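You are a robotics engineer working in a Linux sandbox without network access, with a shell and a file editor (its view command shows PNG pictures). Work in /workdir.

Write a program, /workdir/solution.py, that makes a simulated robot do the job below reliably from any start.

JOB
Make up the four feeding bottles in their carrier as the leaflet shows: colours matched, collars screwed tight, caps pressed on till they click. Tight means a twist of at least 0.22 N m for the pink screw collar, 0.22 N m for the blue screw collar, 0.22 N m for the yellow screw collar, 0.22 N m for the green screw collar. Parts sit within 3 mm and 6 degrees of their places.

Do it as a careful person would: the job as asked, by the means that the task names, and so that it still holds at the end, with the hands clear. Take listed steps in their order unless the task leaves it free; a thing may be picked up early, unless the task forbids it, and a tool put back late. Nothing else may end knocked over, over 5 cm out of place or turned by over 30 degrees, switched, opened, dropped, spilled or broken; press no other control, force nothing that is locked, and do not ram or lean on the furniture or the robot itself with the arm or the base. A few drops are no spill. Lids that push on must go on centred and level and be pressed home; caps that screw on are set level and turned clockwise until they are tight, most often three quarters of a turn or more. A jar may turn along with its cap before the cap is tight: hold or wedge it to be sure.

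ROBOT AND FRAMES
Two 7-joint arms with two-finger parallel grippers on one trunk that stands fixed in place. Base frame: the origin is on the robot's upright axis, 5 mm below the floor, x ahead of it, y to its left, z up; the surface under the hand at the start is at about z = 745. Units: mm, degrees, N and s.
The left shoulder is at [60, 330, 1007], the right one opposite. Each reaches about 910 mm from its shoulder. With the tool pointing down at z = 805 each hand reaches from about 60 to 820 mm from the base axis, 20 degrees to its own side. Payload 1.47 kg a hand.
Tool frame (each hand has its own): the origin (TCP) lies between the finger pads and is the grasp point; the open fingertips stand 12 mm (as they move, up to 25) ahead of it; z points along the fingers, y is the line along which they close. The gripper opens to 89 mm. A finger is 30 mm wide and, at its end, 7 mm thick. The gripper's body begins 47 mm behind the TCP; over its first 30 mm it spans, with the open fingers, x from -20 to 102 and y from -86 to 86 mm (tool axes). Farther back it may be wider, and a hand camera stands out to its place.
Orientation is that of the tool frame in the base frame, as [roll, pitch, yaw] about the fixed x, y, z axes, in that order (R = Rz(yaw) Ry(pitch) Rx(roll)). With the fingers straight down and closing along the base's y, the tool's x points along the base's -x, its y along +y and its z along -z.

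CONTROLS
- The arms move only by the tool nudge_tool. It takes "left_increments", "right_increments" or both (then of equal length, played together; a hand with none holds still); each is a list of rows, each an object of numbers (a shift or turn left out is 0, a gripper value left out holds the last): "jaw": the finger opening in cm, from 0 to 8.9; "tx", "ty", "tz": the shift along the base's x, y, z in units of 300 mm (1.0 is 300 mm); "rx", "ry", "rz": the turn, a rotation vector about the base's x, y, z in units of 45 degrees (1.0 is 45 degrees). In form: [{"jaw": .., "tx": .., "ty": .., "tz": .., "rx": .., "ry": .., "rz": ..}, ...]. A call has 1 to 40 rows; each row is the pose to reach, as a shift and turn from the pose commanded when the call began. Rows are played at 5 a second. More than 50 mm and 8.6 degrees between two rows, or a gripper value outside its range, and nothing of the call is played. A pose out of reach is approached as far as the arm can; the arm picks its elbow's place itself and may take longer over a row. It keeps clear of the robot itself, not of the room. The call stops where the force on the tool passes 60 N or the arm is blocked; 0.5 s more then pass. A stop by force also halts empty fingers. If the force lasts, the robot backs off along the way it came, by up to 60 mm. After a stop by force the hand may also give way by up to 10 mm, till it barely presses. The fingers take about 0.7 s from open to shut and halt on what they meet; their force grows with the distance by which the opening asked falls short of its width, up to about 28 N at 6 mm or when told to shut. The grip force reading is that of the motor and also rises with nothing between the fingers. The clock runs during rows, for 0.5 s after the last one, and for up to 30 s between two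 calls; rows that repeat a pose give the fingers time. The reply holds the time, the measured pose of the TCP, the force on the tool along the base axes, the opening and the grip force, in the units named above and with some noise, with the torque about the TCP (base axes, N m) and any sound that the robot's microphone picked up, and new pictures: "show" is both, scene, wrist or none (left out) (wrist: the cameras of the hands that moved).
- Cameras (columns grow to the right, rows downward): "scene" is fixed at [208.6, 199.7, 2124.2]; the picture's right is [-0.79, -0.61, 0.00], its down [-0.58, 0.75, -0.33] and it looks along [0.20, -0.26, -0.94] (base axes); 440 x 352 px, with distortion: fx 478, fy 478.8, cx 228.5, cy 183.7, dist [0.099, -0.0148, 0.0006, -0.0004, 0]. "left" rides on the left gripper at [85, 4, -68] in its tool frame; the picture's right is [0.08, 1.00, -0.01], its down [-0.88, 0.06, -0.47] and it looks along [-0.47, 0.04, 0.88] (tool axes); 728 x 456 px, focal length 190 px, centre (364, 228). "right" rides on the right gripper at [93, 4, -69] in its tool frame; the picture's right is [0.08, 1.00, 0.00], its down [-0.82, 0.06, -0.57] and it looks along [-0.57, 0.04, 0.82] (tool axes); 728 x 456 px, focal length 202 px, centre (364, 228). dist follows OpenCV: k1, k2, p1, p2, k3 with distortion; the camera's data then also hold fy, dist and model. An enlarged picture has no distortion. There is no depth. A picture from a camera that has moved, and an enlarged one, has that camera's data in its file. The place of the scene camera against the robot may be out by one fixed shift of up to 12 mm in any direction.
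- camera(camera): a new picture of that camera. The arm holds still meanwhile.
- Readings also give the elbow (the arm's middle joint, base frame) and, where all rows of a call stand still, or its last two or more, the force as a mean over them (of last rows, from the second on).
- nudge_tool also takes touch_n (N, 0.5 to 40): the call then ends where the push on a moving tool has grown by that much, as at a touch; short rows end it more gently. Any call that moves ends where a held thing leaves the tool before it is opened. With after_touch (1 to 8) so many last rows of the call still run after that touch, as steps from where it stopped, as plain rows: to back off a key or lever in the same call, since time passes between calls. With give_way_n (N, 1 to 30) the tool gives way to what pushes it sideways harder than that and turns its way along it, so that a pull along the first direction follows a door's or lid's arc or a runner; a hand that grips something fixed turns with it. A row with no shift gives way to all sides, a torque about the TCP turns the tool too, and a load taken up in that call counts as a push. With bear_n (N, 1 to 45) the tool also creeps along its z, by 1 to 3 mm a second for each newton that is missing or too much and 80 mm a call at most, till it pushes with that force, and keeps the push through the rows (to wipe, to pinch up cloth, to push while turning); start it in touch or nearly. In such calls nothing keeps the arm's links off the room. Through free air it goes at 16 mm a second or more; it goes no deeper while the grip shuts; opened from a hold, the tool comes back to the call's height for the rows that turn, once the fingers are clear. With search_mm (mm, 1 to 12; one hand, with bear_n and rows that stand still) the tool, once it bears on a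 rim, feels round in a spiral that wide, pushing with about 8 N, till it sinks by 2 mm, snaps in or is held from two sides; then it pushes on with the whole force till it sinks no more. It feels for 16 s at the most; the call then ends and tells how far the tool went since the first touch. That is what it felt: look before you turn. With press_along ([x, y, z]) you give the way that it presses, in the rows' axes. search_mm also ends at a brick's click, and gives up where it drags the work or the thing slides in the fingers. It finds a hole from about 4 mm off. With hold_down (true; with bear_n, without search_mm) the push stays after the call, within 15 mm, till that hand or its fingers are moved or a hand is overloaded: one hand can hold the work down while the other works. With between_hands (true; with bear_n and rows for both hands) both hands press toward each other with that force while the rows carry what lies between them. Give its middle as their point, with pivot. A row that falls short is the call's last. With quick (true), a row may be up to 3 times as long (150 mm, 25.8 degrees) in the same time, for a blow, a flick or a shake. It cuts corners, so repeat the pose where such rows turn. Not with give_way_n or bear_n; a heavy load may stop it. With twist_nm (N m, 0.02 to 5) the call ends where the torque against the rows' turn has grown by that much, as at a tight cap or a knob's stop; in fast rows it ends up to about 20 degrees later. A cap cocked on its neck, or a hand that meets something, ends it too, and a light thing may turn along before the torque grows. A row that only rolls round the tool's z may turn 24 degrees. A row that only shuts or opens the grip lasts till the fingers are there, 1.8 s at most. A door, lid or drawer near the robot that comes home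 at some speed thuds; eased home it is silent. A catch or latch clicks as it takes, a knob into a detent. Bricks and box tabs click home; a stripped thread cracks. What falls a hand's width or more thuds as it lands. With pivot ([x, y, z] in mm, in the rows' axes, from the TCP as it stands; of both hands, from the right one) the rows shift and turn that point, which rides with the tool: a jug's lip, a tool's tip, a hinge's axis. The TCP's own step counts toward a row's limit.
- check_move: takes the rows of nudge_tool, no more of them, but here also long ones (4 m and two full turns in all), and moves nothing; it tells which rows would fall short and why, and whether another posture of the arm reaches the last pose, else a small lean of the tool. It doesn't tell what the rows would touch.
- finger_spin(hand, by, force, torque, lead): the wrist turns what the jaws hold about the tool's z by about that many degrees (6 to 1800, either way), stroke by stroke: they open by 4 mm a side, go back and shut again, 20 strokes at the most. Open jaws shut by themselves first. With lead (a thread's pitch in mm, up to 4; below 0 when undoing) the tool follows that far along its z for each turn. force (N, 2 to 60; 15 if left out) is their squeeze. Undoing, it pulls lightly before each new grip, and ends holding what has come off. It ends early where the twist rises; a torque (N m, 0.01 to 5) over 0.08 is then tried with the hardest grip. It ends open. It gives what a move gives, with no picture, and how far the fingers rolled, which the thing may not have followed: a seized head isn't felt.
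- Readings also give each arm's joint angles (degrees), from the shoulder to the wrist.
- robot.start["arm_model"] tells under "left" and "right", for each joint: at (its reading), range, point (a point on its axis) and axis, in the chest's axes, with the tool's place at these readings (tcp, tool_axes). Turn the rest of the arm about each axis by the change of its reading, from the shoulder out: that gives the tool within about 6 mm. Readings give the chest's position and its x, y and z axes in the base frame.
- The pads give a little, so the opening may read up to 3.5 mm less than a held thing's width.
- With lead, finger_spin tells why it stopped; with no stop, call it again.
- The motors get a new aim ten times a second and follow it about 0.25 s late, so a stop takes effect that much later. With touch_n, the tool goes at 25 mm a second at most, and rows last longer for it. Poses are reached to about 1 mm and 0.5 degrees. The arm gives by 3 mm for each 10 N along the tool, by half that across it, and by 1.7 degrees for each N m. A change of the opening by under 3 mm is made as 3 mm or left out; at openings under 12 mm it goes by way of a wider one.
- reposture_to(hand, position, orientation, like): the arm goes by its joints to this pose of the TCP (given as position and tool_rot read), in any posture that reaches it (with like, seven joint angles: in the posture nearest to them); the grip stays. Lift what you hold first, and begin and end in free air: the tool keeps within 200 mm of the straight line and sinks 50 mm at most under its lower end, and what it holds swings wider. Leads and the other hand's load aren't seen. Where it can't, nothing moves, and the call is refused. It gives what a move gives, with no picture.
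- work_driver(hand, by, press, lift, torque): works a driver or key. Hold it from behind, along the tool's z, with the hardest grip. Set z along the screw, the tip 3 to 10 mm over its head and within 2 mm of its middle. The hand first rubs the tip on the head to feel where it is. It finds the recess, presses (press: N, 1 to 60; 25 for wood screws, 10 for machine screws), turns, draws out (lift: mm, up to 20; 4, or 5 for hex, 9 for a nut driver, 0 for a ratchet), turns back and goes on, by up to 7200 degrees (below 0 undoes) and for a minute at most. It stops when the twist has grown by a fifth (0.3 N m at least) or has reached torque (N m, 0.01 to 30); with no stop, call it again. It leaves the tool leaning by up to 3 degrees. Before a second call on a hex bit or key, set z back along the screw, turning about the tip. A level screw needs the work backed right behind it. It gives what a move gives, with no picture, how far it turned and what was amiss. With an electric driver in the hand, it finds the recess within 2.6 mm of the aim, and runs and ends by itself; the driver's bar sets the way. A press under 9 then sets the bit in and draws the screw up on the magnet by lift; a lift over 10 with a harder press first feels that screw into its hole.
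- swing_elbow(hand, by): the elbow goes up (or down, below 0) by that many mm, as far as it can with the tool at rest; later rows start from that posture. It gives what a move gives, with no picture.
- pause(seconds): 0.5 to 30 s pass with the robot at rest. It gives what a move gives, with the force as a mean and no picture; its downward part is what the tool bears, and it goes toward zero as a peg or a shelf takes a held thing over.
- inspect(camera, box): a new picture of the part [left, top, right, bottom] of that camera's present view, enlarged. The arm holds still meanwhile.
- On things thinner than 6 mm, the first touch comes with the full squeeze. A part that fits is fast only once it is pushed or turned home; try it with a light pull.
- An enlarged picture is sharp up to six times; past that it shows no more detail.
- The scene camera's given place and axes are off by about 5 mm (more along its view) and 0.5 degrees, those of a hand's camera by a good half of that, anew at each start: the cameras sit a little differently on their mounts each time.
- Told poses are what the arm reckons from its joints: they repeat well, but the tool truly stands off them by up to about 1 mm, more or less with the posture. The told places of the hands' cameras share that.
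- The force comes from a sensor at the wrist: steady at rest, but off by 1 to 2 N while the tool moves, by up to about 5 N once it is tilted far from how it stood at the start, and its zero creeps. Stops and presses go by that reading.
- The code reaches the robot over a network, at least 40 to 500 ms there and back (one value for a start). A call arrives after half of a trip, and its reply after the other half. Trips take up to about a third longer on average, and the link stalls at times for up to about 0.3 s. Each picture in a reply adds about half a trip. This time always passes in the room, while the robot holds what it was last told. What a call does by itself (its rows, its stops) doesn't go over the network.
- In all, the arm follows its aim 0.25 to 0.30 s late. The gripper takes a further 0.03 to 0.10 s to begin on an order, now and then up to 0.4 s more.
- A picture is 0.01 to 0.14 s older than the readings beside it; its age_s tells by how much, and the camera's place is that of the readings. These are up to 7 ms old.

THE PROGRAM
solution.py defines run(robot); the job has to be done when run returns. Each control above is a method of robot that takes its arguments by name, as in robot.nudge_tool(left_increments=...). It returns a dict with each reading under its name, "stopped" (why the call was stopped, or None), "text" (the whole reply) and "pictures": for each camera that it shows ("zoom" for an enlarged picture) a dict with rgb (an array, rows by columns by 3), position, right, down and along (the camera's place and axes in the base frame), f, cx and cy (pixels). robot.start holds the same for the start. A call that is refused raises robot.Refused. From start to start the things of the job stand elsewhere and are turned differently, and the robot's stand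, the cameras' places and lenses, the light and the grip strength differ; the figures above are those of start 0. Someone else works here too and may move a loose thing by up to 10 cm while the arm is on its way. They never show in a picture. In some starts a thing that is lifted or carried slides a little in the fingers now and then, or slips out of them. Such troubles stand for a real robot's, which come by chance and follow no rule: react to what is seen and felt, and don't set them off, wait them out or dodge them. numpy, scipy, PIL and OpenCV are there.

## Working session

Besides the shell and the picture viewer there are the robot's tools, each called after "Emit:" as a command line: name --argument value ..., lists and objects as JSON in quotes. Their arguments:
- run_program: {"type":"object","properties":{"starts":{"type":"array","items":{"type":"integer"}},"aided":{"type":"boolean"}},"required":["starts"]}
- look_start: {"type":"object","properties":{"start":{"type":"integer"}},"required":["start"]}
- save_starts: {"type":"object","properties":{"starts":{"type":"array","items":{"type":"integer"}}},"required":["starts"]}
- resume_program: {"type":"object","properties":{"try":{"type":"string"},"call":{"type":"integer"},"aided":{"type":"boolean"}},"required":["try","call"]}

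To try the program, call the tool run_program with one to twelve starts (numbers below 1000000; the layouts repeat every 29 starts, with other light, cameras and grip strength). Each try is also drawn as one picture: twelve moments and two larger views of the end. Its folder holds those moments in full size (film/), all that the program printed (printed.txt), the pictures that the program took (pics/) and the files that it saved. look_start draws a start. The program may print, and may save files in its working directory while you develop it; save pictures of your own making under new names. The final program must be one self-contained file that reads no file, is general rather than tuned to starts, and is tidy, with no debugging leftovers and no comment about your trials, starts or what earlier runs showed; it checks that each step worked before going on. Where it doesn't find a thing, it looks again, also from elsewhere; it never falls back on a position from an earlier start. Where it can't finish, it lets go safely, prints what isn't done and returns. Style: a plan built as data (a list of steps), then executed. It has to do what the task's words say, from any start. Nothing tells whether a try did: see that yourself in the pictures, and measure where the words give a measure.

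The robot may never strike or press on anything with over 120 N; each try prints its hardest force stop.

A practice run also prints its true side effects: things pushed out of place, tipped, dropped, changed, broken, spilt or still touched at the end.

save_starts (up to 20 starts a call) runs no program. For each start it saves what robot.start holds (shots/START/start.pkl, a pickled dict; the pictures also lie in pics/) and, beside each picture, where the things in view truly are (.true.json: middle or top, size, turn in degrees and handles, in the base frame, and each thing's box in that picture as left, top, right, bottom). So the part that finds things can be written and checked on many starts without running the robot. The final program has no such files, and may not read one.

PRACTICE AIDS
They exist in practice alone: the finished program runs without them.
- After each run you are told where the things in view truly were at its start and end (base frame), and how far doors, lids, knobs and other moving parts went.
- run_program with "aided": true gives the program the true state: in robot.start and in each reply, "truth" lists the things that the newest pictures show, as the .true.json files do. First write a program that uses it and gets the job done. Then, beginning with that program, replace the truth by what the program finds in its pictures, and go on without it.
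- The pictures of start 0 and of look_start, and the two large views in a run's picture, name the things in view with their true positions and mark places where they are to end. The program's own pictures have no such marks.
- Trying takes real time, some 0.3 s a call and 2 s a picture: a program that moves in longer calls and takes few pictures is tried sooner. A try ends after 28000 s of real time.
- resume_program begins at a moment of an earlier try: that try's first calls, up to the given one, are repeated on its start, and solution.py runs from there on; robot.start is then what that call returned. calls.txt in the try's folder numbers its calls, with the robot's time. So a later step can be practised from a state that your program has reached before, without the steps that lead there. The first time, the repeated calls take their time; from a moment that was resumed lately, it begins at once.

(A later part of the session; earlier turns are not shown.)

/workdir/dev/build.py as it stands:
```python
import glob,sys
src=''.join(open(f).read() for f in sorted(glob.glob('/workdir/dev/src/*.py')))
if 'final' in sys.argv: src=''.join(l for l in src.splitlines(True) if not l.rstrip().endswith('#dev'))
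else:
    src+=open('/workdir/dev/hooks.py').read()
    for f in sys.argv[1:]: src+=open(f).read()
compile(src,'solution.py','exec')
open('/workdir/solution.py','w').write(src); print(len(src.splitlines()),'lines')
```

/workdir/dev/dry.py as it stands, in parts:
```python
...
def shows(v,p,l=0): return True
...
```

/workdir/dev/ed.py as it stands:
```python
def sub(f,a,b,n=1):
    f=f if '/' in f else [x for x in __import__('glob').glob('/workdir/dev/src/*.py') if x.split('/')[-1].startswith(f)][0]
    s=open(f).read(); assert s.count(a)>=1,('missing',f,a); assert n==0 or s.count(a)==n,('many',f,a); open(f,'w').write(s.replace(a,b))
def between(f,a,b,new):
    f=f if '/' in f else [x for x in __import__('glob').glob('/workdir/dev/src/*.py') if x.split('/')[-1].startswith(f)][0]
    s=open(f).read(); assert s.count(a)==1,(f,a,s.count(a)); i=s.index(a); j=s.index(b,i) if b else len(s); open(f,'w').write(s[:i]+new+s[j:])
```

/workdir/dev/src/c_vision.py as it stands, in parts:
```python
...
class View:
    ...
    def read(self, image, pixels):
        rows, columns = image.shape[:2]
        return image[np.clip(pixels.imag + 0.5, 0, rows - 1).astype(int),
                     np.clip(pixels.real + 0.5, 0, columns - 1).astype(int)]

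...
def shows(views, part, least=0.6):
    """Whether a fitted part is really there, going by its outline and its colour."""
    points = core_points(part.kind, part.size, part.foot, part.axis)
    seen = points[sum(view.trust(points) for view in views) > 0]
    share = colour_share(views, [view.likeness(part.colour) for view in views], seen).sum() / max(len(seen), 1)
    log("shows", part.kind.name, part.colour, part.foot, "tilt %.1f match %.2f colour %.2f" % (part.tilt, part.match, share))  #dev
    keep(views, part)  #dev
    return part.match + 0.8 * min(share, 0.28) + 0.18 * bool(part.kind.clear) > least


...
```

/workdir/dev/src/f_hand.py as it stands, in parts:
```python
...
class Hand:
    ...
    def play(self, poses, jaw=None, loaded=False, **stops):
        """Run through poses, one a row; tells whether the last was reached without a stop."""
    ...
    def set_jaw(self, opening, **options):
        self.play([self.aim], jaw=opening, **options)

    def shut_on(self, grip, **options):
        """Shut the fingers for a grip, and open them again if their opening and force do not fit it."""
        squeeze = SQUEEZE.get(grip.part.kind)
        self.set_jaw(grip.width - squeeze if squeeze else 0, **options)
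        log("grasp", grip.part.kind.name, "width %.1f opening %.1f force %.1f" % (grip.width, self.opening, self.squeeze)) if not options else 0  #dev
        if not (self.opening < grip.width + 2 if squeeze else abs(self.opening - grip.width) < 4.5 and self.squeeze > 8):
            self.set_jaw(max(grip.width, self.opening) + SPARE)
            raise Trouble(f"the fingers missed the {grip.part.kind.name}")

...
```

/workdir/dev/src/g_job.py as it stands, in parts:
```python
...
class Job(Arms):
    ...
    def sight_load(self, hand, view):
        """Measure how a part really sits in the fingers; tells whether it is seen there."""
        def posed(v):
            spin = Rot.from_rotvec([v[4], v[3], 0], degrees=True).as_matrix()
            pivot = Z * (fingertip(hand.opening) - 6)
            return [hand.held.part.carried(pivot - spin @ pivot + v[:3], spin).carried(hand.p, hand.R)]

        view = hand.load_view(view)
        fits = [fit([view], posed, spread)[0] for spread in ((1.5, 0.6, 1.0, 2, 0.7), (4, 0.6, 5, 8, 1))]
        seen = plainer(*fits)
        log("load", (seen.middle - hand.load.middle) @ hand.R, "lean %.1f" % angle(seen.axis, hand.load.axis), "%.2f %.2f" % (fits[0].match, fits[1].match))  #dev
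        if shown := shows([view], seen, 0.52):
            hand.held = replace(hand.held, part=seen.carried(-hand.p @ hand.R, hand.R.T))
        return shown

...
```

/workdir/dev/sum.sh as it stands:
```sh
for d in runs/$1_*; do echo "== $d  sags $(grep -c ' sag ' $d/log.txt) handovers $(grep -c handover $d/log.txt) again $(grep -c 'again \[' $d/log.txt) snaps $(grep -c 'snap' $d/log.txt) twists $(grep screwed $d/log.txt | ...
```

```bash
cd /workdir && grep -h -A3 " twist [a-z]" runs/023_*/log.txt | grep " sag \|swung" | cut -c1-150; p(){ awk -v a=$2 -v b=$3 '$1>=a && $1<=b' runs/023_start$1/log.txt | grep -v "stock [cbt][aeo]" | cut -c1-190; echo; }; p 34 440 610; p 34 775 800; p 38 185 200; p 38 440 700; p 38 720 745
```

```text
 715.2    sag left 44.01 [ -27.1   65.4   53.7   75.    28.    84.5 -113.7] [  -0.4   52.3    7.    71.9   62.2  102.5 -128. ]
 716.8    swung [  -9.6   54.    22.1   72.9   52.6   96.3 -125. ] [-0.2  0.  -0.2]
 901.4    sag left 24.98 [ -36.8   58.4   44.1   73.6   35.9   93.7 -117. ] [ -15.1   50.4    6.8   71.    60.   107.8 -127.2]
 902.7    swung [ -23.3   51.7   20.5   72.    51.9  102.3 -124.3] [ 0.  -0.4  0. ]
 575.5    sag left 80.27 [ -28.1   70.6   67.3   81.6   18.8   72.2 -105.9] [   6.8   47.7    6.5   77.5   67.    96.8 -127.1]
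 577.0    swung [  -4.3   49.7   23.8   78.4   56.7   89.4 -124. ] [0.4 0.1 1. ]
 679.9    sag left 86.72 [ -30.    73.9   67.4   83.6   26.    63.6 -110.3] [   5.3   50.     6.7   79.5   77.    92.9 -129.3]
 681.9    swung [  -5.    51.8   22.5   80.1   67.3   85.4 -127.4] [-0.1 -0.5  0.2]
 868.8    sag right 42.98 [ -30.2   65.2   54.1   72.4   22.6   98.5 -114.5] [  -4.    52.3    7.    69.2   53.7  114.1 -130.9]
 870.6    swung [ -11.4   53.4   19.3   70.1   46.5  109.6 -127.8] [-0.2 -0.3  0.1]
1076.1    sag left 22.29 [ -23.5   48.1   40.6   94.5   50.7   86.9 -128.2] [   2.    40.7    6.    92.8   68.5  102.5 -135.7]
1077.8    swung [  -8.3   41.9   19.6   93.4   62.3   96.6 -133.5] [-0.3  0.2  0.3]
 447.4 load [-0.2  0.4 -0.1] lean 0.2 0.79 0.78
 447.4 shows tube teal [454.5  64.1 907.5] tilt 0.3 match 0.79 colour 0.83
 447.4 carrier [492.7 118.5 747.7] 9.0 0.51
 447.4 shows bottle green [453.7  64.2 758. ] tilt 0.0 match 0.62 colour 0.31
 455.4 placed tube left -0.4 [-0.1  0.3 -0.4] [-0.5 -0.7  1.3]
 460.8 top tube green [-0.3  0.8 -0.1] tilt 0.1
 460.8 shows tube teal [453.4  64.9 807.5] tilt 0.1 match 0.83 colour 0.90
 460.8 STEP 9 put in the vent tubes 0 cpu 129
 460.8 choice 0.07 [538.6 370.1 751.9] 0.56 left 0.00 22.42 180 0.06 blue
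 473.2 shows tube teal [536.4 367.3 751.9] tilt 1.0 match 0.05 colour 0.01
 473.2 TROUBLE put in the vent tubes the tube is not where it was seen
 482.9    sag left 95.13 [-34.7 -60.3  51.1 147.8  47.8  58.1 -11.6] [ 24.3 -35.5   2.9 151.1 -13.9  42.9  35.4]
 484.8    swung [ 10.9 -36.9  15.3 151.4  -1.8  41.8  26.2] [-0.2  0.2 -0.1]
 517.3 carrier again (array([491.7, 117. , 747.8]), np.float64(9.05442663684136), np.float64(0.5582011930185675)) (array([491.9, 116.9, 747.8]), np.float64(8.94913732319847), np.float64(0.52
 535.5 shows teat latex [532.9 172.9 871.9] tilt 0.1 match 0.33 colour 0.00
 535.5 shows tube teal [545.   77.1 807.1] tilt 0.2 match 0.21 colour 0.00
 535.5 shows teat latex [453.9  64.5 872.3] tilt 0.3 match 0.32 colour 0.00
 535.5 shows tube teal [436.8 157.6 807.3] tilt 0.0 match 0.16 colour 0.00
 535.5 stock tube teal [ 567.5 -201.3  790.9] tilt 1 match 0.58
 535.5 stock tube teal [601.3 330.1 786.4] tilt 136 match 0.57
 535.5 missing []
 535.5 STEP 10 put in the vent tubes 1 cpu 176
 535.5 choice 4.26 [611.7 305.1 814.5] 136.06 left 180.00 8.02 0 0.15 blue
 570.2 shows tube teal [610.7 305.2 814. ] tilt 135.8 match 0.70 colour 0.86
 577.1 grasp tube width 8.0 opening 8.3 force 28.3
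 579.3 handover [ 470.    16.9 1038.2] [ 0. -1. -0.] [ 470.   -53.5 1037.7] [ 0.  1. -0.] [ 10.    4.6   0.5 132.8  97.9  82.7   2. ] [  4.2   3.9   0.5 133.8  93.5  86.8   2.1]
 597.6 load [ 0.2  0.7 -0. ] lean 0.5 0.60 0.58
 597.6 shows tube teal [ 470.1   37.9 1037.5] tilt 89.9 match 0.60 colour 0.82
 597.6 shows tube teal [ 470.3   38.4 1036.7] tilt 89.8 match 0.82 colour 0.62
 605.1 grasp tube width 22.4 opening 22.4 force 28.0

 776.8 top teat green [-0.6 -0.2  0.1] tilt 0.1
 776.8 shows teat latex [452.8  64.4 873.3] tilt 0.1 match 0.70 colour 0.88
 776.8 STEP 15 put on the teats 0 cpu 202
 776.8 choice 0.37 [380.2 407.6 751.9] 0.00 left 0.00 32.50 190 0.29 yellow
 782.2 shows teat latex [380.  407.7 751.8] tilt 0.2 match 0.76 colour 0.89
 789.8 grasp teat width 32.5 opening 28.5 force 9.3
 790.9    told left ['stopped in row 1 (left hand): the held thing left the tool; the commanded pose is now the measured one']
 790.9    short left [380.1 407.7 866.3] [380.1 407.7 788.2] 0.23
 796.7 load [-1.6 -0.1  1.7] lean 0.7 0.30 0.38
 796.7 shows teat latex [423.2 162.9 941.4] tilt 0.7 match 0.38 colour 0.89
 796.7 carrier [491.2 119.4 747.7] 10.4 0.27
 796.7 shows tube teal [438.5 158.  807.6] tilt 0.0 match 0.66 colour 0.92

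 190.7 grasp bottle width 50.8 opening 50.8 force 28.0
 196.2 load [-0.1 -0.   0.2] lean 0.3 0.48 0.49
 196.2 shows bottle green [577.9 164.1 876.5] tilt 0.3 match 0.48 colour 0.26
 196.2 carrier [567.8 150.1 747.5] -0.2 0.46
 196.2 shows ring green [612.2 194.  757.2] tilt 0.0 match 0.36 colour 0.64
 196.2 TROUBLE stand the bottles in their pockets the green pocket is not as it was left

 441.1 grasp tube width 21.0 opening 21.2 force 28.1
 447.0 load [-0.   0.4  0.4] lean 0.1 0.64 0.68
 447.0 shows tube teal [536.1 101.1 883.6] tilt 0.3 match 0.64 colour 0.91
 447.0 carrier [567.5 149.7 747.5] -0.4 0.45
 447.0 shows bottle green [611.6 193.7 757.2] tilt 0.0 match 0.53 colour 0.43
 454.9 placed tube left -0.1 [ 0.2 -0.4 -0.1] [-0.3 -0.5  2. ]
 460.3 top tube green [ 0.7 -0.3  0.1] tilt 0.1
 460.3 shows tube teal [612.3 193.4 803.6] tilt 0.1 match 0.70 colour 0.94
 460.3 STEP 9 put in the vent tubes 0 cpu 193
 460.3 choice 4.24 [654.2 429.2 756. ] 78.84 left 70.00 20.98 50 2.83 blue
 481.3 shows tube teal [654.2 427.3 755.4] tilt 78.6 match 0.70 colour 0.90
 481.3 TROUBLE put in the vent tubes the tube needs another grip
 481.3 STEP 10 put in the vent tubes 1 cpu 200
 481.3 choice 7.10 [654.2 427.3 755.8] 78.63 left 90.00 19.05 350 0.38 pink
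 498.6 shows tube teal [654.2 428.5 755.7] tilt 78.5 match 0.83 colour 0.75
 504.5 grasp tube width 19.1 opening 19.1 force 27.4
 506.4 handover [ 476.1  -25.3 1065.9] [ 0.2  0.1 -1. ] [ 487.1  -36.7 1037.6] [-0.4  0.9 -0. ] [45.1 10.4 -0.9 89.2 -9.4 77.  71.4] [  3.   25.    3.  105.4  76.3 103.9  38.2]
 522.0 load [-0.1 -0.4 -0.2] lean 0.3 0.89 0.88
 522.0 shows tube teal [ 453.6   34.5 1037.3] tilt 90.1 match 0.89 colour 0.83
 522.0 shows tube teal [ 453.2   34.6 1036.5] tilt 89.9 match 0.80 colour 0.90
 528.1 grasp tube width 40.6 opening 40.5 force 27.8
 541.9 load [ 0.3  0.4 -0.1] lean 0.6 0.72 0.72
 541.9 shows tube teal [522.9 106.7 903.6] tilt 0.5 match 0.72 colour 0.80
 541.9 carrier [567.6 150.3 747.5] -0.4 0.28
 541.9 shows bottle pink [523.1 107.  757.2] tilt 0.0 match 0.52 colour 0.30
 549.4 placed tube left -0.2 [ 0.1 -0.2 -0.2] [0.6 0.3 1.7]
 554.5 top tube pink [-0.1 -0.3  0.1] tilt 0.3
 554.5 shows tube teal [523.  106.8 803.7] tilt 0.3 match 0.79 colour 0.95
 554.5 STEP 11 put in the vent tubes 0 cpu 215
 554.5 choice 0.05 [574.8 381.1 751.6] 0.28 left 0.00 20.98 190 0.03 yellow
 567.1 shows tube teal [575.2 381.  751.5] tilt 0.1 match 0.72 colour 0.95
 571.8 grasp tube width 21.0 opening 20.7 force 28.1
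 576.7 load [ 0.6 -0.2  0.8] lean 0.3 0.78 0.83
 576.7 shows tube teal [611.6 105.4 893. ] tilt 0.3 match 0.78 colour 0.92
 576.7 carrier [567.3 149.7 747.5] -0.4 0.58
 576.7 shows bottle yellow [611.8 105.5 757.2] tilt 0.0 match 0.56 colour 0.54
 583.4    short left [611.1 105.3 891.1] [611.7 105.3 893.2] 0.38
 583.4 placed tube left 1.4 [0.6 0.  1.4] [-0.6  0.3  1.1]
 587.6 top tube yellow [-0.9  0.   0.1] tilt 0.0
 587.6 shows tube teal [610.9 105.5 803.7] tilt 0.0 match 0.74 colour 0.94
 587.6 STEP 12 put in the vent tubes 0 cpu 221
 587.6 choice 0.34 [ 635.2 -158.   751.5] 0.49 right 12.00 20.98 200 0.04 blue
 598.4 shows tube teal [ 636.  -158.6  751.4] tilt 0.3 match 0.11 colour 0.62
 598.4 TROUBLE put in the vent tubes the tube is not where it was seen
 623.1    sag right 27.55 [  9.5 -44.8  34.  151.   10.4  48.5  33.9] [ 43.1 -36.7   4.4 150.4 -20.   50.4  57.9]
 624.4    swung [ 30.2 -38.3  15.8 151.   -9.9  48.4  49.9] [-0.1 -0.2 -0.2]
 635.3 carrier again (array([567.3, 149.8, 747.5]), np.float64(-0.3718996346682542), np.float64(0.5660870930850334)) (array([567.4, 149.9, 747.6]), np.float64(-0.24400950033825028), np.float
 652.5 shows teat latex [523.2 105.7 862.9] tilt 0.3 match 0.33 colour 0.00
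 652.5 shows tube teal [523.8 194.7 802.6] tilt 0.3 match 0.22 colour 0.00
 652.5 shows teat latex [612.7 193.4 862.6] tilt 0.3 match 0.35 colour 0.00
 652.5 shows teat latex [610.9 105.4 862.7] tilt 0.3 match 0.38 colour 0.00
 652.5 stock tube teal [ 649.9 -171.8  765.2] tilt 75 match 0.45
 652.5 missing []
 652.5 STEP 13 put in the vent tubes 1 cpu 268
 652.5 choice 1.69 [ 625.8 -146.   755.8] 75.12 right 58.00 20.98 210 0.34 blue
 692.3 shows tube teal [ 624.7 -147.7  755. ] tilt 74.8 match 0.81 colour 0.94
 698.0 grasp tube width 21.0 opening 20.7 force 27.8

 728.5 shows teat latex [526.4 426.8 751.4] tilt 0.0 match 0.81 colour 0.96
 735.0 grasp teat width 30.4 opening 23.9 force 21.0
 735.7    told left ['stopped in row 2 (left hand): the held thing left the tool; the commanded pose is now the measured one']
 735.7    short left [526.4 426.6 865.5] [526.2 426.5 789.1] 0.18
 739.9 load [-1.4 -0.   3.9] lean 0.1 0.40 0.59
 739.9 shows teat latex [579.8 198.6 900.9] tilt 0.1 match 0.59 colour 0.96
 739.9 carrier [567.8 149.8 747.5] -0.3 0.64
 739.9 shows tube teal [612.8 193.7 803.6] tilt 0.0 match 0.68 colour 0.95
 744.1    short left [613.9 192.9 897.7] [614.4 193.2 908.4] 0.23
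 744.1 placed teat left 10.0 [ 0.5  0.3 10. ] [-0.4  0.3  0.5]
```

```bash
cd /workdir && p(){ awk -v a=$2 -v b=$3 '$1>=a && $1<=b' runs/023_start$1/log.txt | grep -v "stock [cb][aeo]" | cut -c1-150; echo; }; p 31 495 506; grep "stock teat" runs/023_start31/log.txt | tail -4; for r in 31 32 34 38 39 40; do grep -h -A22 "grasp teat" runs/023_start$r/log.txt | awk '/grasp teat/{on=1; printf "%s w%s o%s f%s",$1,$5,$7,$9} on&&/ load /{sub(/.*load/,""); printf "%s",$0} on&&/placed/{printf " left %s",$5} on&&/again \[/{printf " %s",$NF} on&&/top teat/{sub(/.*\[/," top ["); print; on=0}'; done; cat dev/shows.py; python3 dev/shows.py 023 | cut -c1-200 | head -40
```

```text
 495.8 shows teat latex [482.7 314.4 734.9] tilt 0.1 match 0.75 colour 0.94
 502.5 grasp teat width 32.0 opening 28.9 force 1.7
 503.9    told left ['stopped in row 4 (left hand): the held thing left the tool; the commanded pose is now the measured one']
 503.9    short left [482.6 314.5 849.1] [482.8 314.  798.2] 0.19
 505.3 TROUBLE put on the teats the teat slipped out of the left hand

 152.2 stock teat latex [426.8 270.1 754. ] tilt 0 match 0.61
 564.9 stock teat latex [482.  314.4 754. ] tilt 0 match 0.66
 564.9 stock teat latex [ 312.1 -264.6  754. ] tilt 0 match 0.64
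 564.9 stock teat latex [426.5 270.2 754. ] tilt 0 match 0.62
471.8 w32.0 o28.9 f2.8 [-0.1  0.5  0.8] lean 0.4 0.77 0.78 left 8.7 -0.3 top [-0.6  0.5 -0.2] tilt 0.1
502.5 w32.0 o28.9 f1.7597.9 w32.0 o28.5 f3.4 [0.3 0.3 0.7] lean 0.4 0.76 0.80 left 8.3 -0.3 top [ 0.7 -0.4 -0.1] tilt 0.1
629.2 w32.0 o28.9 f2.4 [-0.1  0.1  0.2] lean 0.4 0.77 0.78 left 9.0 -0.7 top [0.6 0.6 0. ] tilt 0.1
658.9 w32.0 o28.5 f2.7 [-0.8  0.1  2.2] lean 0.5 0.66 0.73 left 7.9 -0.4 top [-0.4  0.3 -0. ] tilt 0.1
571.0 w30.6 o27.5 f4.2 [-0.3  0.5  0.4] lean 0.4 0.55 0.59 left 8.6 -0.9 top [-0.2 -0.3 -0.3] tilt 0.0
599.1 w30.6 o27.5 f4.4 [-0.2 -0.  -0. ] lean 0.2 0.58 0.58 left 8.1 -0.6 top [ 0.5 -0.1 -0.3] tilt 0.1
627.8 w30.6 o27.5 f4.3 [-0.4  0.4  0.3] lean 0.4 0.59 0.58 left 8.7 -0.4 top [ 0.3 -0.2 -0.2] tilt 0.0
655.8 w30.6 o28.0 f3.4 [-0.1  0.4  0.2] lean 0.2 0.52 0.52 left -0.7 top [ 0.1 -0.3 -0.2] tilt 0.1
687.6 w32.5 o28.8 f3.0 [0.  0.4 0.5] lean 0.3 0.48 0.50 left 8.9 -0.5 top [-0.2  0.4  0.2] tilt 0.1
720.9 w32.5 o28.8 f3.5 [-0.4 -0.2  0.1] lean 0.3 0.51 0.51 left 9.5 -0.1 top [ 0.1 -0.2  0. ] tilt 0.1
755.7 w32.5 o28.8 f2.1 [0.1 0.1 0.2] lean 0.5 0.47 0.48 left 8.7 0.0 top [-0.6 -0.2  0.1] tilt 0.1
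789.8 w32.5 o28.5 f9.3 [-1.6 -0.1  1.7] lean 0.7 0.30 0.38 left 10.7 10.4 10.4 10.5 10.4 10.3 10.2 10.3735.0 w30.4 o23.9 f21.0 [-1.4 -0.   3.9] lean 0.1 0.40 0.59 left 10.0 10.4 10.2 10.0 10.3 10.1 10.0 10.0788.6 w30.4 o27.1 f3.2 [-0.2 -0.   0.2] lean 0.3 0.71 0.72 left 8.8 8.4 -0.6 top [ 0.9 -0.3 -0.2] tilt 0.0
820.4 w30.4 o26.9 f3.9 [ 0.8 -0.1  0.5] lean 0.3 0.72 0.72 left 8.4 -0.8 top [-0.2  0.2 -0.1] tilt 0.1
849.7 w30.4 o27.1 f3.1 [0.  0.1 0.2] lean 0.1 0.69 0.70 left 8.5 -0.3 top [-0.7  1.2 -0.1] tilt 0.2
423.3 w32.0 o28.8 f5.5 [0.3 0.2 0.3] lean 0.4 0.65 0.67 left 8.6 -0.5 top [ 0.1 -0.  -0.1] tilt 0.1
454.9 w32.0 o29.3 f4.9 [-0.1 -0.5 -0. ] lean 0.5 0.59 0.61 left -0.3 top [ 0.   0.  -0.1] tilt 0.1
485.3 w32.0 o29.3 f3.7 [-0.8  0.2  0. ] lean 0.5 0.65 0.67 left -0.5 top [ 0.2 -0.2 -0.2] tilt 0.1
510.6 w32.0 o28.8 f5.3 [-0.9  0.7  0.1] lean 0.2 0.62 0.64 left 9.3 0.1 top [ 0.6  0.4 -0. ] tilt 0.2
504.7 w33.4 o31.3 f6.1 [ 0.  -0.4  0.5] lean 0.4 0.56 0.58 left -0.7 top [ 0.1 -0.1 -0.2] tilt 0.1
535.2 w33.4 o31.7 f5.5 [ 0.1 -0.1  0.3] lean 0.6 0.62 0.64 left -0.6 top [ 0.4  0.2 -0.2] tilt 0.1
570.9 w33.4 o31.3 f6.7 [-0.3 -0.1  0.3] lean 0.3 0.71 0.72 left 9.6 -0.3 top [0.1 0.4 0.1] tilt 0.1
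608.8 w33.4 o31.3 f6.8 [ 0.  -0.2  0.1] lean 0.4 0.64 0.64 left -0.2 top [ 0.4 -0.1 -0.1] tilt 0.1
import glob,re,sys,collections
import numpy as np
A=collections.defaultdict(list)
for pat in sys.argv[1:]:
  for f in glob.glob(f'/workdir/runs/{pat}*/log.txt'):
    for l in open(f):
        m=re.match(r'\s*([\d.]+) shows (\w+) .*match (\S+) colour (\S+)',l)
        if m: A[m[2]].append((float(m[3]),float(m[4]),f.split('/')[-2][1:].replace('start','')+'@'+m[1].split('.')[0]))
for k,v in A.items():
    v.sort(key=lambda a:a[0]+0.8*min(a[1],.28)); print(k,len(v),' '.join('%.2f/%.2f:%s'%a for a in v if 0.42<a[0]+0.8*min(a[1],.28)<(0.64 if k=='bottle' else 0.74)))
bottle 99 
ring 25 0.36/0.64:23_38@196 0.44/0.65:23_38@313
tube 109 
teat 105 0.38/0.89:23_34@796 0.47/0.88:23_34@761 0.48/0.88:23_34@693 0.51/0.88:23_34@726
collar 145 
cap 96 
```

```bash
cd /workdir && cat > /tmp/e.py <<'E'
exec(open('dev/ed.py').read())
sub('c','part.match + 0.8 * min(share, 0.28) + 0.18','part.match + np.interp(share, [0, 0.28, 1], [0, 0.22, 0.32]) + 0.18')
sub('g','if shown := shows([view], seen, 0.52):','if shown := shows([view], seen, 0.55):')
sub('f','''        self.set_jaw(grip.width - squeeze if squeeze else 0, **options)
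''','''        self.play([self.aim] * (6 if squeeze else 1), jaw=grip.width - squeeze if squeeze else 0, **options)
''')
sub('f','''"""Shut the fingers for a grip, and open them again if their opening and force do not fit it."""''','''"""Shut the fingers, giving a soft part time to settle; open them again if what they feel is not the part."""''')
E
python3 /tmp/e.py && python3 dev/build.py
```

```text
1928 lines
```

Emit:
run_program --starts '[30,36,41,42,44,46,47,48]'

```text
start 30: the program ran to its end; ended at 1627 s after 716 calls; force stops 0; side effects: none; picture: runs/024_start30/film.png
truly, at the start (base frame, mm): bottle carrier middle [713.0, -66.0, 760.0], turned -104.0 degrees; pink feeding bottle middle [767.0, -274.0, 804.0], turned 51.0 degrees; vent tube middle [793.0, 208.0, 786.0], turned 43.0 degrees; latex teat middle [675.0, 219.0, 766.0], turned 99.0 degrees; blue feeding bottle middle [839.0, 289.0, 804.0], turned -35.0 degrees; vent tube middle [707.0, 170.0, 786.0], turned -52.0 degrees; latex teat middle [592.0, 211.0, 766.0], turned 118.0 degrees; yellow feeding bottle middle [695.0, -458.0, 804.0], turned -3.0 degrees; vent tube middle [760.0, -367.0, 760.0], turned -177.0 degrees; latex teat middle [586.0, -343.0, 766.0], turned 70.0 degrees; green feeding bottle middle [775.0, 94.0, 804.0], turned -65.0 degrees; vent tube middle [650.0, -371.0, 786.0], turned 43.0 degrees; latex teat middle [517.0, -348.0, 766.0], turned 33.0 degrees; pink screw collar middle [527.0, -259.0, 758.0], turned 3.0 degrees; teat cap middle [738.0, 242.0, 767.0], turned 123.0 degrees; blue screw collar middle [620.0, -233.0, 758.0], turned -109.0 degrees
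truly, at the end (base frame, mm): bottle carrier middle [663.0, -41.0, 760.0], turned -106.0 degrees; pink feeding bottle middle [723.0, -8.0, 810.0], turned 81.0 degrees; vent tube middle [602.0, -73.0, 843.0], turned 15.0 degrees; latex teat middle [629.0, 19.0, 891.0], turned 59.0 degrees; blue feeding bottle middle [697.0, -102.0, 810.0], turned -55.0 degrees; vent tube middle [630.0, 19.0, 843.0], turned -73.0 degrees; latex teat middle [723.0, -8.0, 891.0], turned 107.0 degrees; yellow feeding bottle middle [630.0, 19.0, 810.0], turned 37.0 degrees; vent tube middle [723.0, -8.0, 843.0], turned 90.0 degrees; latex teat middle [697.0, -102.0, 891.0], turned 88.0 degrees; green feeding bottle middle [602.0, -74.0, 810.0], turned -88.0 degrees; vent tube middle [697.0, -102.0, 843.0], turned 59.0 degrees; latex teat middle [602.0, -73.0, 891.0], turned 60.0 degrees; pink screw collar middle [723.0, -8.0, 869.0], turned -116.0 degrees; teat cap middle [723.0, -8.0, 895.0], turned 103.0 degrees; blue screw collar middle [697.0, -102.0, 869.0], turned 62.0 degrees
have the carrier within reach: the carrier is not where it was slid to
stand the bottles in their pockets: the green pocket is not as it was left
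All four bottles are made up.

start 36: the program ran to its end; ended at 1790 s after 694 calls; force stops 0; side effects: none; picture: runs/024_start36/film.png
truly, at the start (base frame, mm): bottle carrier middle [578.0, 61.0, 759.0], turned -176.0 degrees; pink feeding bottle middle [761.0, -222.0, 798.0], turned -101.0 degrees; vent tube middle [665.0, 365.0, 759.0], turned -144.0 degrees; latex teat middle [529.0, 319.0, 765.0], turned -126.0 degrees; blue feeding bottle middle [636.0, 450.0, 802.0], turned -53.0 degrees; vent tube middle [584.0, 301.0, 784.0], turned -174.0 degrees; latex teat middle [437.0, 295.0, 765.0], turned -79.0 degrees; yellow feeding bottle middle [641.0, 263.0, 802.0], turned -67.0 degrees; vent tube middle [607.0, -148.0, 763.0], turned -112.0 degrees; latex teat middle [476.0, -228.0, 765.0], turned 87.0 degrees; green feeding bottle middle [620.0, -291.0, 802.0], turned -149.0 degrees; vent tube middle [556.0, -258.0, 784.0], turned 167.0 degrees; latex teat middle [394.0, -297.0, 765.0], turned -43.0 degrees; pink screw collar middle [448.0, -140.0, 757.0], turned 180.0 degrees; teat cap middle [573.0, 373.0, 766.0], turned 121.0 degrees; blue screw collar middle [506.0, 415.0, 757.0], turned 2.0 degrees
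truly, at the end (base frame, mm): bottle carrier middle [578.0, 61.0, 759.0], turned -176.0 degrees; pink feeding bottle middle [630.0, 17.0, 808.0], turned -82.0 degrees; vent tube middle [621.0, 111.0, 840.0], turned -73.0 degrees; latex teat middle [630.0, 17.0, 886.0], turned -177.0 degrees; blue feeding bottle middle [534.0, 11.0, 808.0], turned -92.0 degrees; vent tube middle [630.0, 17.0, 840.0], turned 156.0 degrees; latex teat middle [526.0, 104.0, 886.0], turned -148.0 degrees; yellow feeding bottle middle [621.0, 112.0, 808.0], turned -89.0 degrees; vent tube middle [527.0, 104.0, 840.0], turned -66.0 degrees; latex teat middle [621.0, 111.0, 886.0], turned 124.0 degrees; green feeding bottle middle [527.0, 105.0, 808.0], turned -109.0 degrees; vent tube middle [534.0, 11.0, 840.0], turned -163.0 degrees; latex teat middle [534.0, 11.0, 886.0], turned -3.0 degrees; pink screw collar middle [630.0, 17.0, 865.0], turned -126.0 degrees; teat cap middle [630.0, 17.0, 891.0], turned 81.0 degrees; blue screw collar middle [534.0, 11.0, 865.0], turned 38.0 degrees
put in the vent tubes: the tube needs another grip
press on the caps: the cap slipped out of the left hand
press on the caps: there is no clear spot to look from
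press on the caps: there is no room to set the cap down
All four bottles are made up.

start 41: the program ran to its end; ended at 1431 s after 625 calls; force stops 0; side effects: none; picture: runs/024_start41/film.png
truly, at the start (base frame, mm): bottle carrier middle [496.0, 41.0, 763.0], turned -5.0 degrees; pink feeding bottle middle [583.0, -300.0, 801.0], turned 80.0 degrees; vent tube middle [577.0, 299.0, 785.0], turned 123.0 degrees; latex teat middle [431.0, 327.0, 768.0], turned 41.0 degrees; blue feeding bottle middle [571.0, -171.0, 801.0], turned -110.0 degrees; vent tube middle [492.0, 241.0, 785.0], turned 99.0 degrees; latex teat middle [367.0, 308.0, 768.0], turned -76.0 degrees; yellow feeding bottle middle [583.0, 383.0, 801.0], turned 179.0 degrees; vent tube middle [680.0, -253.0, 759.0], turned -120.0 degrees; latex teat middle [453.0, -248.0, 768.0], turned 139.0 degrees; green feeding bottle middle [558.0, 239.0, 801.0], turned 19.0 degrees; vent tube middle [520.0, -272.0, 785.0], turned -102.0 degrees; latex teat middle [370.0, -276.0, 768.0], turned -70.0 degrees; pink screw collar middle [387.0, 388.0, 761.0], turned -108.0 degrees; teat cap middle [529.0, 334.0, 769.0], turned 89.0 degrees; blue screw collar middle [438.0, -165.0, 761.0], turned 154.0 degrees
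truly, at the end (base frame, mm): bottle carrier middle [497.0, 41.0, 763.0], turned -5.0 degrees; pink feeding bottle middle [459.0, 87.0, 807.0], turned 121.0 degrees; vent tube middle [544.0, 80.0, 835.0], turned 92.0 degrees; latex teat middle [459.0, 87.0, 877.0], turned -35.0 degrees; blue feeding bottle middle [544.0, 79.0, 807.0], turned -91.0 degrees; vent tube middle [452.0, 3.0, 835.0], turned 68.0 degrees; latex teat middle [544.0, 80.0, 877.0], turned -98.0 degrees; yellow feeding bottle middle [451.0, 2.0, 807.0], turned 129.0 degrees; vent tube middle [459.0, 88.0, 835.0], turned -80.0 degrees; latex teat middle [536.0, -7.0, 877.0], turned 122.0 degrees; green feeding bottle middle [536.0, -6.0, 807.0], turned -60.0 degrees; vent tube middle [536.0, -6.0, 835.0], turned -79.0 degrees; latex teat middle [451.0, 3.0, 877.0], turned -33.0 degrees; pink screw collar middle [459.0, 87.0, 858.0], turned 10.0 degrees; teat cap middle [544.0, 79.0, 881.0], turned 79.0 degrees; blue screw collar middle [544.0, 79.0, 858.0], turned -80.0 degrees
All four bottles are made up.

start 42: the program ran to its end; ended at 1523 s after 647 calls; force stops 0; side effects: none; picture: runs/024_start42/film.png
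truly, at the start (base frame, mm): bottle carrier middle [466.0, -15.0, 755.0], turned -115.0 degrees; pink feeding bottle middle [516.0, 202.0, 794.0], turned 147.0 degrees; vent tube middle [578.0, 297.0, 753.0], turned -50.0 degrees; latex teat middle [398.0, 317.0, 760.0], turned 117.0 degrees; blue feeding bottle middle [539.0, -358.0, 794.0], turned 104.0 degrees; vent tube middle [463.0, 277.0, 778.0], turned 79.0 degrees; latex teat middle [353.0, 256.0, 760.0], turned 65.0 degrees; yellow feeding bottle middle [544.0, -227.0, 794.0], turned -117.0 degrees; vent tube middle [645.0, -307.0, 752.0], turned -4.0 degrees; latex teat middle [401.0, -292.0, 760.0], turned 6.0 degrees; green feeding bottle middle [527.0, 392.0, 794.0], turned 52.0 degrees; vent tube middle [473.0, -314.0, 778.0], turned -142.0 degrees; latex teat middle [334.0, -308.0, 760.0], turned -65.0 degrees; pink screw collar middle [369.0, -243.0, 753.0], turned 145.0 degrees; teat cap middle [482.0, 336.0, 762.0], turned 39.0 degrees; blue screw collar middle [339.0, 334.0, 753.0], turned -50.0 degrees
truly, at the end (base frame, mm): bottle carrier middle [466.0, -15.0, 755.0], turned -115.0 degrees; pink feeding bottle middle [524.0, 6.0, 800.0], turned 127.0 degrees; vent tube middle [524.0, 6.0, 829.0], turned -18.0 degrees; latex teat middle [488.0, -72.0, 872.0], turned 108.0 degrees; blue feeding bottle middle [487.0, -72.0, 800.0], turned 128.0 degrees; vent tube middle [446.0, 42.0, 829.0], turned 56.0 degrees; latex teat middle [524.0, 6.0, 872.0], turned 44.0 degrees; yellow feeding bottle middle [446.0, 42.0, 800.0], turned -86.0 degrees; vent tube middle [410.0, -35.0, 829.0], turned -39.0 degrees; latex teat middle [446.0, 42.0, 872.0], turned 99.0 degrees; green feeding bottle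 middle [409.0, -36.0, 800.0], turned -8.0 degrees; vent tube middle [488.0, -72.0, 829.0], turned -113.0 degrees; latex teat middle [410.0, -35.0, 872.0], turned -17.0 degrees; pink screw collar middle [524.0, 6.0, 852.0], turned -115.0 degrees; teat cap middle [446.0, 42.0, 876.0], turned -2.0 degrees; blue screw collar middle [487.0, -72.0, 852.0], turned 40.0 degrees
put in the vent tubes: the tube needs another grip
put on the teats: the teat is not where it was seen
All four bottles are made up.

start 44: the program ran to its end; ended at 1685 s after 701 calls; force stops 0; side effects: none; picture: runs/024_start44/film.png
truly, at the start (base frame, mm): bottle carrier middle [582.0, 40.0, 755.0], turned -72.0 degrees; pink feeding bottle middle [719.0, 408.0, 799.0], turned -86.0 degrees; vent tube middle [790.0, 374.0, 755.0], turned 124.0 degrees; latex teat middle [587.0, 341.0, 760.0], turned 46.0 degrees; blue feeding bottle middle [719.0, 246.0, 799.0], turned -124.0 degrees; vent tube middle [666.0, 297.0, 781.0], turned -129.0 degrees; latex teat middle [496.0, 277.0, 760.0], turned -179.0 degrees; yellow feeding bottle middle [702.0, -198.0, 799.0], turned 89.0 degrees; vent tube middle [774.0, -317.0, 751.0], turned -6.0 degrees; latex teat middle [537.0, -272.0, 760.0], turned -164.0 degrees; green feeding bottle middle [657.0, -357.0, 799.0], turned -172.0 degrees; vent tube middle [594.0, -323.0, 781.0], turned -149.0 degrees; latex teat middle [478.0, -288.0, 760.0], turned 149.0 degrees; pink screw collar middle [551.0, 423.0, 752.0], turned 8.0 degrees; teat cap middle [638.0, 378.0, 762.0], turned -174.0 degrees; blue screw collar middle [500.0, 340.0, 752.0], turned 18.0 degrees
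truly, at the end (base frame, mm): bottle carrier middle [582.0, 40.0, 755.0], turned -73.0 degrees; pink feeding bottle middle [614.0, 100.0, 805.0], turned -116.0 degrees; vent tube middle [550.0, -21.0, 838.0], turned 77.0 degrees; latex teat middle [642.0, 7.0, 886.0], turned 0.0 degrees; blue feeding bottle middle [643.0, 7.0, 805.0], turned -144.0 degrees; vent tube middle [642.0, 7.0, 838.0], turned -159.0 degrees; latex teat middle [521.0, 71.0, 886.0], turned 140.0 degrees; yellow feeding bottle middle [521.0, 72.0, 805.0], turned 128.0 degrees; vent tube middle [614.0, 100.0, 838.0], turned 61.0 degrees; latex teat middle [614.0, 100.0, 886.0], turned -136.0 degrees; green feeding bottle middle [550.0, -21.0, 805.0], turned -141.0 degrees; vent tube middle [522.0, 72.0, 838.0], turned -109.0 degrees; latex teat middle [549.0, -21.0, 886.0], turned -131.0 degrees; pink screw collar middle [614.0, 100.0, 864.0], turned -31.0 degrees; teat cap middle [643.0, 7.0, 891.0], turned 156.0 degrees; blue screw collar middle [643.0, 7.0, 864.0], turned 54.0 degrees
put in the vent tubes: the tube is not seen in the fingers
All four bottles are made up.

start 46: the program ran to its end; ended at 1678 s after 633 calls; force stops 0; side effects: none; picture: runs/024_start46/film.png
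truly, at the start (base frame, mm): bottle carrier middle [501.0, 12.0, 760.0], turned -95.0 degrees; pink feeding bottle middle [777.0, -273.0, 798.0], turned -61.0 degrees; vent tube middle [711.0, 360.0, 775.0], turned 17.0 degrees; latex teat middle [508.0, 296.0, 765.0], turned 157.0 degrees; blue feeding bottle middle [664.0, 367.0, 802.0], turned 52.0 degrees; vent tube middle [579.0, 227.0, 784.0], turned -45.0 degrees; latex teat middle [437.0, 260.0, 765.0], turned 134.0 degrees; yellow feeding bottle middle [609.0, -341.0, 802.0], turned -100.0 degrees; vent tube middle [597.0, -266.0, 784.0], turned 15.0 degrees; latex teat middle [476.0, -226.0, 765.0], turned 32.0 degrees; green feeding bottle middle [638.0, 167.0, 802.0], turned 178.0 degrees; vent tube middle [514.0, -297.0, 784.0], turned 14.0 degrees; latex teat middle [387.0, -256.0, 765.0], turned -73.0 degrees; pink screw collar middle [491.0, -164.0, 757.0], turned 34.0 degrees; teat cap middle [597.0, 289.0, 767.0], turned 85.0 degrees; blue screw collar middle [418.0, -183.0, 757.0], turned -79.0 degrees
truly, at the end (base frame, mm): bottle carrier middle [502.0, 12.0, 760.0], turned -95.0 degrees; pink feeding bottle middle [554.0, 54.0, 808.0], turned -21.0 degrees; vent tube middle [546.0, -37.0, 839.0], turned 113.0 degrees; latex teat middle [554.0, 54.0, 885.0], turned 77.0 degrees; blue feeding bottle middle [545.0, -38.0, 808.0], turned 0.0 degrees; vent tube middle [554.0, 54.0, 839.0], turned -65.0 degrees; latex teat middle [460.0, 63.0, 885.0], turned 107.0 degrees; yellow feeding bottle middle [460.0, 63.0, 808.0], turned -72.0 degrees; vent tube middle [460.0, 63.0, 839.0], turned 44.0 degrees; latex teat middle [453.0, -30.0, 885.0], turned 21.0 degrees; green feeding bottle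 middle [452.0, -30.0, 808.0], turned 158.0 degrees; vent tube middle [453.0, -30.0, 839.0], turned 53.0 degrees; latex teat middle [545.0, -37.0, 885.0], turned -105.0 degrees; pink screw collar middle [554.0, 54.0, 864.0], turned 155.0 degrees; teat cap middle [554.0, 54.0, 890.0], turned 35.0 degrees; blue screw collar middle [545.0, -38.0, 864.0], turned 38.0 degrees
All four bottles are made up.

start 47: the program ran to its end; ended at 1643 s after 629 calls; force stops 0; side effects: none; picture: runs/024_start47/film.png
truly, at the start (base frame, mm): bottle carrier middle [440.0, 109.0, 753.0], turned 18.0 degrees; pink feeding bottle middle [454.0, 546.0, 791.0], turned -41.0 degrees; vent tube middle [491.0, 440.0, 753.0], turned 136.0 degrees; latex teat middle [348.0, 397.0, 757.0], turned 66.0 degrees; blue feeding bottle middle [539.0, -242.0, 791.0], turned -137.0 degrees; vent tube middle [432.0, 380.0, 775.0], turned 159.0 degrees; latex teat middle [305.0, 335.0, 757.0], turned 38.0 degrees; yellow feeding bottle middle [498.0, -64.0, 791.0], turned -129.0 degrees; vent tube middle [722.0, -71.0, 749.0], turned 11.0 degrees; latex teat middle [412.0, -211.0, 757.0], turned 124.0 degrees; green feeding bottle middle [497.0, 378.0, 791.0], turned -53.0 degrees; vent tube middle [483.0, -221.0, 775.0], turned -21.0 degrees; latex teat middle [369.0, -259.0, 757.0], turned -159.0 degrees; pink screw collar middle [332.0, -178.0, 750.0], turned 79.0 degrees; teat cap middle [413.0, 477.0, 759.0], turned -60.0 degrees; blue screw collar middle [374.0, -123.0, 750.0], turned 85.0 degrees
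truly, at the end (base frame, mm): bottle carrier middle [441.0, 109.0, 753.0], turned 18.0 degrees; pink feeding bottle middle [387.0, 136.0, 797.0], turned -102.0 degrees; vent tube middle [496.0, 82.0, 826.0], turned -10.0 degrees; latex teat middle [414.0, 55.0, 868.0], turned 20.0 degrees; blue feeding bottle middle [469.0, 164.0, 797.0], turned -89.0 degrees; vent tube middle [387.0, 136.0, 826.0], turned 117.0 degrees; latex teat middle [387.0, 136.0, 868.0], turned -22.0 degrees; yellow feeding bottle middle [413.0, 55.0, 797.0], turned -110.0 degrees; vent tube middle [469.0, 164.0, 826.0], turned 116.0 degrees; latex teat middle [495.0, 82.0, 868.0], turned 162.0 degrees; green feeding bottle middle [496.0, 81.0, 797.0], turned -92.0 degrees; vent tube middle [414.0, 55.0, 826.0], turned 20.0 degrees; latex teat middle [469.0, 164.0, 868.0], turned -111.0 degrees; pink screw collar middle [387.0, 136.0, 849.0], turned 179.0 degrees; teat cap middle [469.0, 164.0, 873.0], turned -100.0 degrees; blue screw collar middle [469.0, 164.0, 849.0], turned -136.0 degrees
All four bottles are made up.

start 48: the program ran to its end; ended at 1412 s after 649 calls; force stops 0; side effects: none; picture: runs/024_start48/film.png
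truly, at the start (base frame, mm): bottle carrier middle [607.0, 61.0, 749.0], turned 84.0 degrees; pink feeding bottle middle [779.0, 421.0, 789.0], turned -136.0 degrees; vent tube middle [804.0, 333.0, 749.0], turned 176.0 degrees; latex teat middle [635.0, 332.0, 754.0], turned -100.0 degrees; blue feeding bottle middle [754.0, -309.0, 789.0], turned 130.0 degrees; vent tube middle [708.0, 273.0, 773.0], turned -142.0 degrees; latex teat middle [584.0, 314.0, 754.0], turned -78.0 degrees; yellow feeding bottle middle [742.0, -184.0, 789.0], turned 7.0 degrees; vent tube middle [851.0, -278.0, 745.0], turned -124.0 degrees; latex teat middle [608.0, -246.0, 754.0], turned -168.0 degrees; green feeding bottle middle [785.0, 263.0, 789.0], turned 160.0 degrees; vent tube middle [691.0, -278.0, 773.0], turned 179.0 degrees; latex teat middle [535.0, -286.0, 754.0], turned 36.0 degrees; pink screw collar middle [591.0, 373.0, 747.0], turned -81.0 degrees; teat cap middle [708.0, 367.0, 756.0], turned -69.0 degrees; blue screw collar middle [551.0, -208.0, 747.0], turned -6.0 degrees
truly, at the end (base frame, mm): bottle carrier middle [608.0, 60.0, 749.0], turned 84.0 degrees; pink feeding bottle middle [559.0, 20.0, 795.0], turned 173.0 degrees; vent tube middle [648.0, 12.0, 825.0], turned 45.0 degrees; latex teat middle [657.0, 100.0, 868.0], turned -52.0 degrees; blue feeding bottle middle [569.0, 110.0, 795.0], turned 171.0 degrees; latex teat middle [568.0, 110.0, 868.0], turned -37.0 degrees; yellow feeding bottle middle [647.0, 12.0, 795.0], turned 27.0 degrees; vent tube middle [558.0, 20.0, 825.0], turned 178.0 degrees; latex teat middle [558.0, 20.0, 868.0], turned -177.0 degrees; green feeding bottle middle [658.0, 100.0, 795.0], turned 149.0 degrees;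 vent tube middle [568.0, 110.0, 825.0], turned -145.0 degrees; latex teat middle [647.0, 12.0, 868.0], turned 61.0 degrees; pink screw collar middle [559.0, 20.0, 848.0], turned -41.0 degrees; teat cap middle [647.0, 12.0, 873.0], turned -99.0 degrees; blue screw collar middle [569.0, 110.0, 848.0], turned 103.0 degrees; teat cap middle [658.0, 100.0, 873.0], turned 11.0 degrees
All four bottles are made up.
```

```bash
cd /workdir && cp solution.py dev/good_024.py; cp -r dev/src dev/src_024; bash dev/sum.sh 024 190; p(){ awk -v a=$2 -v b=$3 '$1>=a && $1<=b' runs/024_start$1/log.txt | grep -v "stock [tb][aeou]\|stock col\| sag \|swung" | cut -c1-250; echo; }; p 30 140 300 | grep -v "stock"; p 36 1400 1800 | grep -B8 -A4 TROUBLE
```

```text
== runs/024_start30  sags 4 handovers 0 again 7 snaps 4 twists 0.88 0.57 0.85 0.63 
 142.6 slide Carrier(centre=array([713.4, -65.9, 740.5]), yaw=np.float64(-13.724427742854393), size=np.float64(1.0600966961193692), match=0.0) Carrier(centre=array([653.4, -35.9, 740.5]), ya
 195.6 TROUBLE have the carrier within reach the carrier is not where it was slid to
 418.5 TROUBLE stand the bottles in their pockets the green pocket is not as it was left
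 729.8    told right ['stopped in row 6 (right hand): the held thing left the tool; the commanded pose is now the measured one']
== runs/024_start36  sags 5 handovers 0 again 1 snaps 4 twists 0.66 0.51 0.52 0.70 
 344.5 TROUBLE put in the vent tubes the tube needs another grip
1446.1 TROUBLE press on the caps the cap slipped out of the left hand
1646.0 TROUBLE press on the caps there is no clear spot to look from
1646.0 TROUBLE press on the caps there is no room to set the cap down
== runs/024_start41  sags 3 handovers 0 again 3 snaps 4 twists 0.81 0.55 0.51 0.67 
== runs/024_start42  sags 6 handovers 0 again 4 snaps 4 twists 0.52 0.57 0.52 0.73 
 311.9 TROUBLE put in the vent tubes the tube needs another grip
 495.7 TROUBLE put on the teats the teat is not where it was seen
== runs/024_start44  sags 4 handovers 1 again 3 snaps 4 twists 0.53 0.52 0.59 0.51 
 331.3 TROUBLE put in the vent tubes the tube is not seen in the fingers
== runs/024_start46  sags 2 handovers 1 again 2 snaps 4 twists 0.61 0.53 0.70 0.53 
== runs/024_start47  sags 2 handovers 0 again 4 snaps 4 twists 0.63 0.64 0.64 0.61 
== runs/024_start48  sags 5 handovers 0 again 4 snaps 4 twists 0.55 0.57 0.67 0.52 
 142.6 calibrated left [ 1.5  1.2  0.3  0.2 -0.2 -0.1] [713.7 -65.1 740.7] -13.72 1.063 751.39
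 142.6 calibrated right [ 1.5  2.1 -3.8  0.  -0.  -0. ] [713.1 -66.7 740.3] -14.03 1.057 750.92
 142.6 calibrated left [ 1.5  1.1  1.1  0.2 -0.2 -0.1] [713.6 -65.1 740.8] -13.72 1.060 751.39
 142.6 calibrated right [ 1.4  2.1 -4.6  0.  -0.  -0. ] [713.2 -66.7 740.2] -14.03 1.060 750.92
 142.6 missing []
 142.6 STEP 2 have the carrier within reach 0 cpu 94
 142.6 slide Carrier(centre=array([713.4, -65.9, 740.5]), yaw=np.float64(-13.724427742854393), size=np.float64(1.0600966961193692), match=0.0) Carrier(centre=array([653.4, -35.9, 740.5]), yaw=np.float64(-7.7244277428543935), size=np.float64(1.0600966
 181.8 carrier [713.  -67.  740.5] -14.0 0.65
 181.8 shows ring green [ 653.9 -102.4  751.1] tilt 0.0 match 0.82 colour 0.64
 187.7 grasp ring width 68.7 opening 68.9 force 28.3
 195.6 TROUBLE have the carrier within reach the carrier is not where it was slid to
 227.3 carrier again (array([662.8, -41.3, 740. ]), np.float64(-15.856944071639605), np.float64(0.7798365239171081)) (array([662.8, -41.3, 740. ]), np.float64(-15.862221381107048), np.float64(0.7827045085300658))
 247.0 missing []
 247.0 STEP 3 have the carrier within reach 1 cpu 164
 247.0 STEP 4 stand the bottles in their pockets 0 cpu 170
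 247.0 choice 0.38 [ 767.3 -275.5  745.2] 0.00 right 12.00 55.97 180 0.06 pink
 280.1 shows bottle pink [ 767.2 -274.6  744.8] tilt 0.1 match 0.74 colour 0.36
 286.7 grasp bottle width 56.0 opening 56.1 force 28.1
 291.8 load [0.3 0.1 0.5] lean 0.1 0.58 0.58
 291.8 shows bottle pink [723.5  -7.8 881.1] tilt 0.3 match 0.58 colour 0.22
 291.8 carrier [662.4 -41.2 740.3] -15.9 0.50
 291.8 shows ring pink [722.7  -7.7 751.1] tilt 0.0 match 0.63 colour 0.40
 299.6 placed bottle left -0.3 [ 0.2 -0.4 -0.3] [0.3 0.1 1.3]

1424.1 top cap pink [ 0.2 -0.   0.5] tilt 0.1
1424.1 shows cap None [630.3  16.5 871.1] tilt 0.1 match 0.79 colour 0.74
1424.1 STEP 26 press on the caps 0 cpu 161
1424.1 choice 0.29 [ 527.8 -166.   746. ] 0.00 left 12.00 55.12 130 0.06 yellow
1429.7 shows cap None [ 528.2 -166.6  746.6] tilt 0.1 match 0.86 colour 0.85
1438.0 grasp cap width 55.1 opening 51.7 force 0.1
1444.0 load [-1.5 -0.1 -2.2] lean 4.5 0.08 0.17
1444.0 shows cap None [579.4 127.  932.1] tilt 4.6 match 0.17 colour 0.21
1446.1 TROUBLE press on the caps the cap slipped out of the left hand
1487.7 carrier again (array([577.8,  61.4, 741.8]), np.float64(4.34296667585435), np.float64(0.6119518615021426)) (array([634.1,  73.7, 741.8]), np.float64(-36.69082679624721), np.float64(0.20529386195853389))
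1508.4 shows cap None [534.8  10.2 865.8] tilt 6.7 match 0.29 colour 0.16
1508.4 shows cap None [523.8 105.6 870.4] tilt 0.2 match 0.16 colour 0.12
1508.4 shows cap None [621.7 113.2 860.6] tilt 3.2 match 0.42 colour 0.13
--
1609.5    told right ['heard: snap']
1609.5    push [-0.3  0.3 -0.7] [-1.9 -1.3 16.7]
1614.5 top cap blue [0.5 1.1 0.8] tilt 0.1
1614.5 shows cap None [534.5  11.5 871.5] tilt 0.1 match 0.77 colour 0.81
1614.5 STEP 31 press on the caps 0 cpu 181
1614.5 choice 3.52 [545.1 240.2 746.2] 0.00 left 45.00 55.12 30 1.48 green
1630.1 shows cap None [545.7 241.4 746.4] tilt 0.2 match 0.79 colour 0.77
1643.9 grasp cap width 55.1 opening 54.7 force 8.2
1646.0 TROUBLE press on the caps there is no clear spot to look from
1646.0 TROUBLE press on the caps there is no room to set the cap down
1661.0    short left [512.9 393.5 774. ] [513.4 393.4 777.1] 0.28
1714.5 carrier again (array([577.1,  61.3, 741.9]), np.float64(4.364406158548379), np.float64(0.5441485097743136)) (array([577.1,  61.3, 741.9]), np.float64(4.311302188453621), np.float64(0.5343684554773955))
1733.0 shows cap None [526.9 104.5 869.5] tilt 0.0 match 0.17 colour 0.07
1733.0 stock cap None [509.1 389.2 767.2] tilt 0 match 0.55
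```

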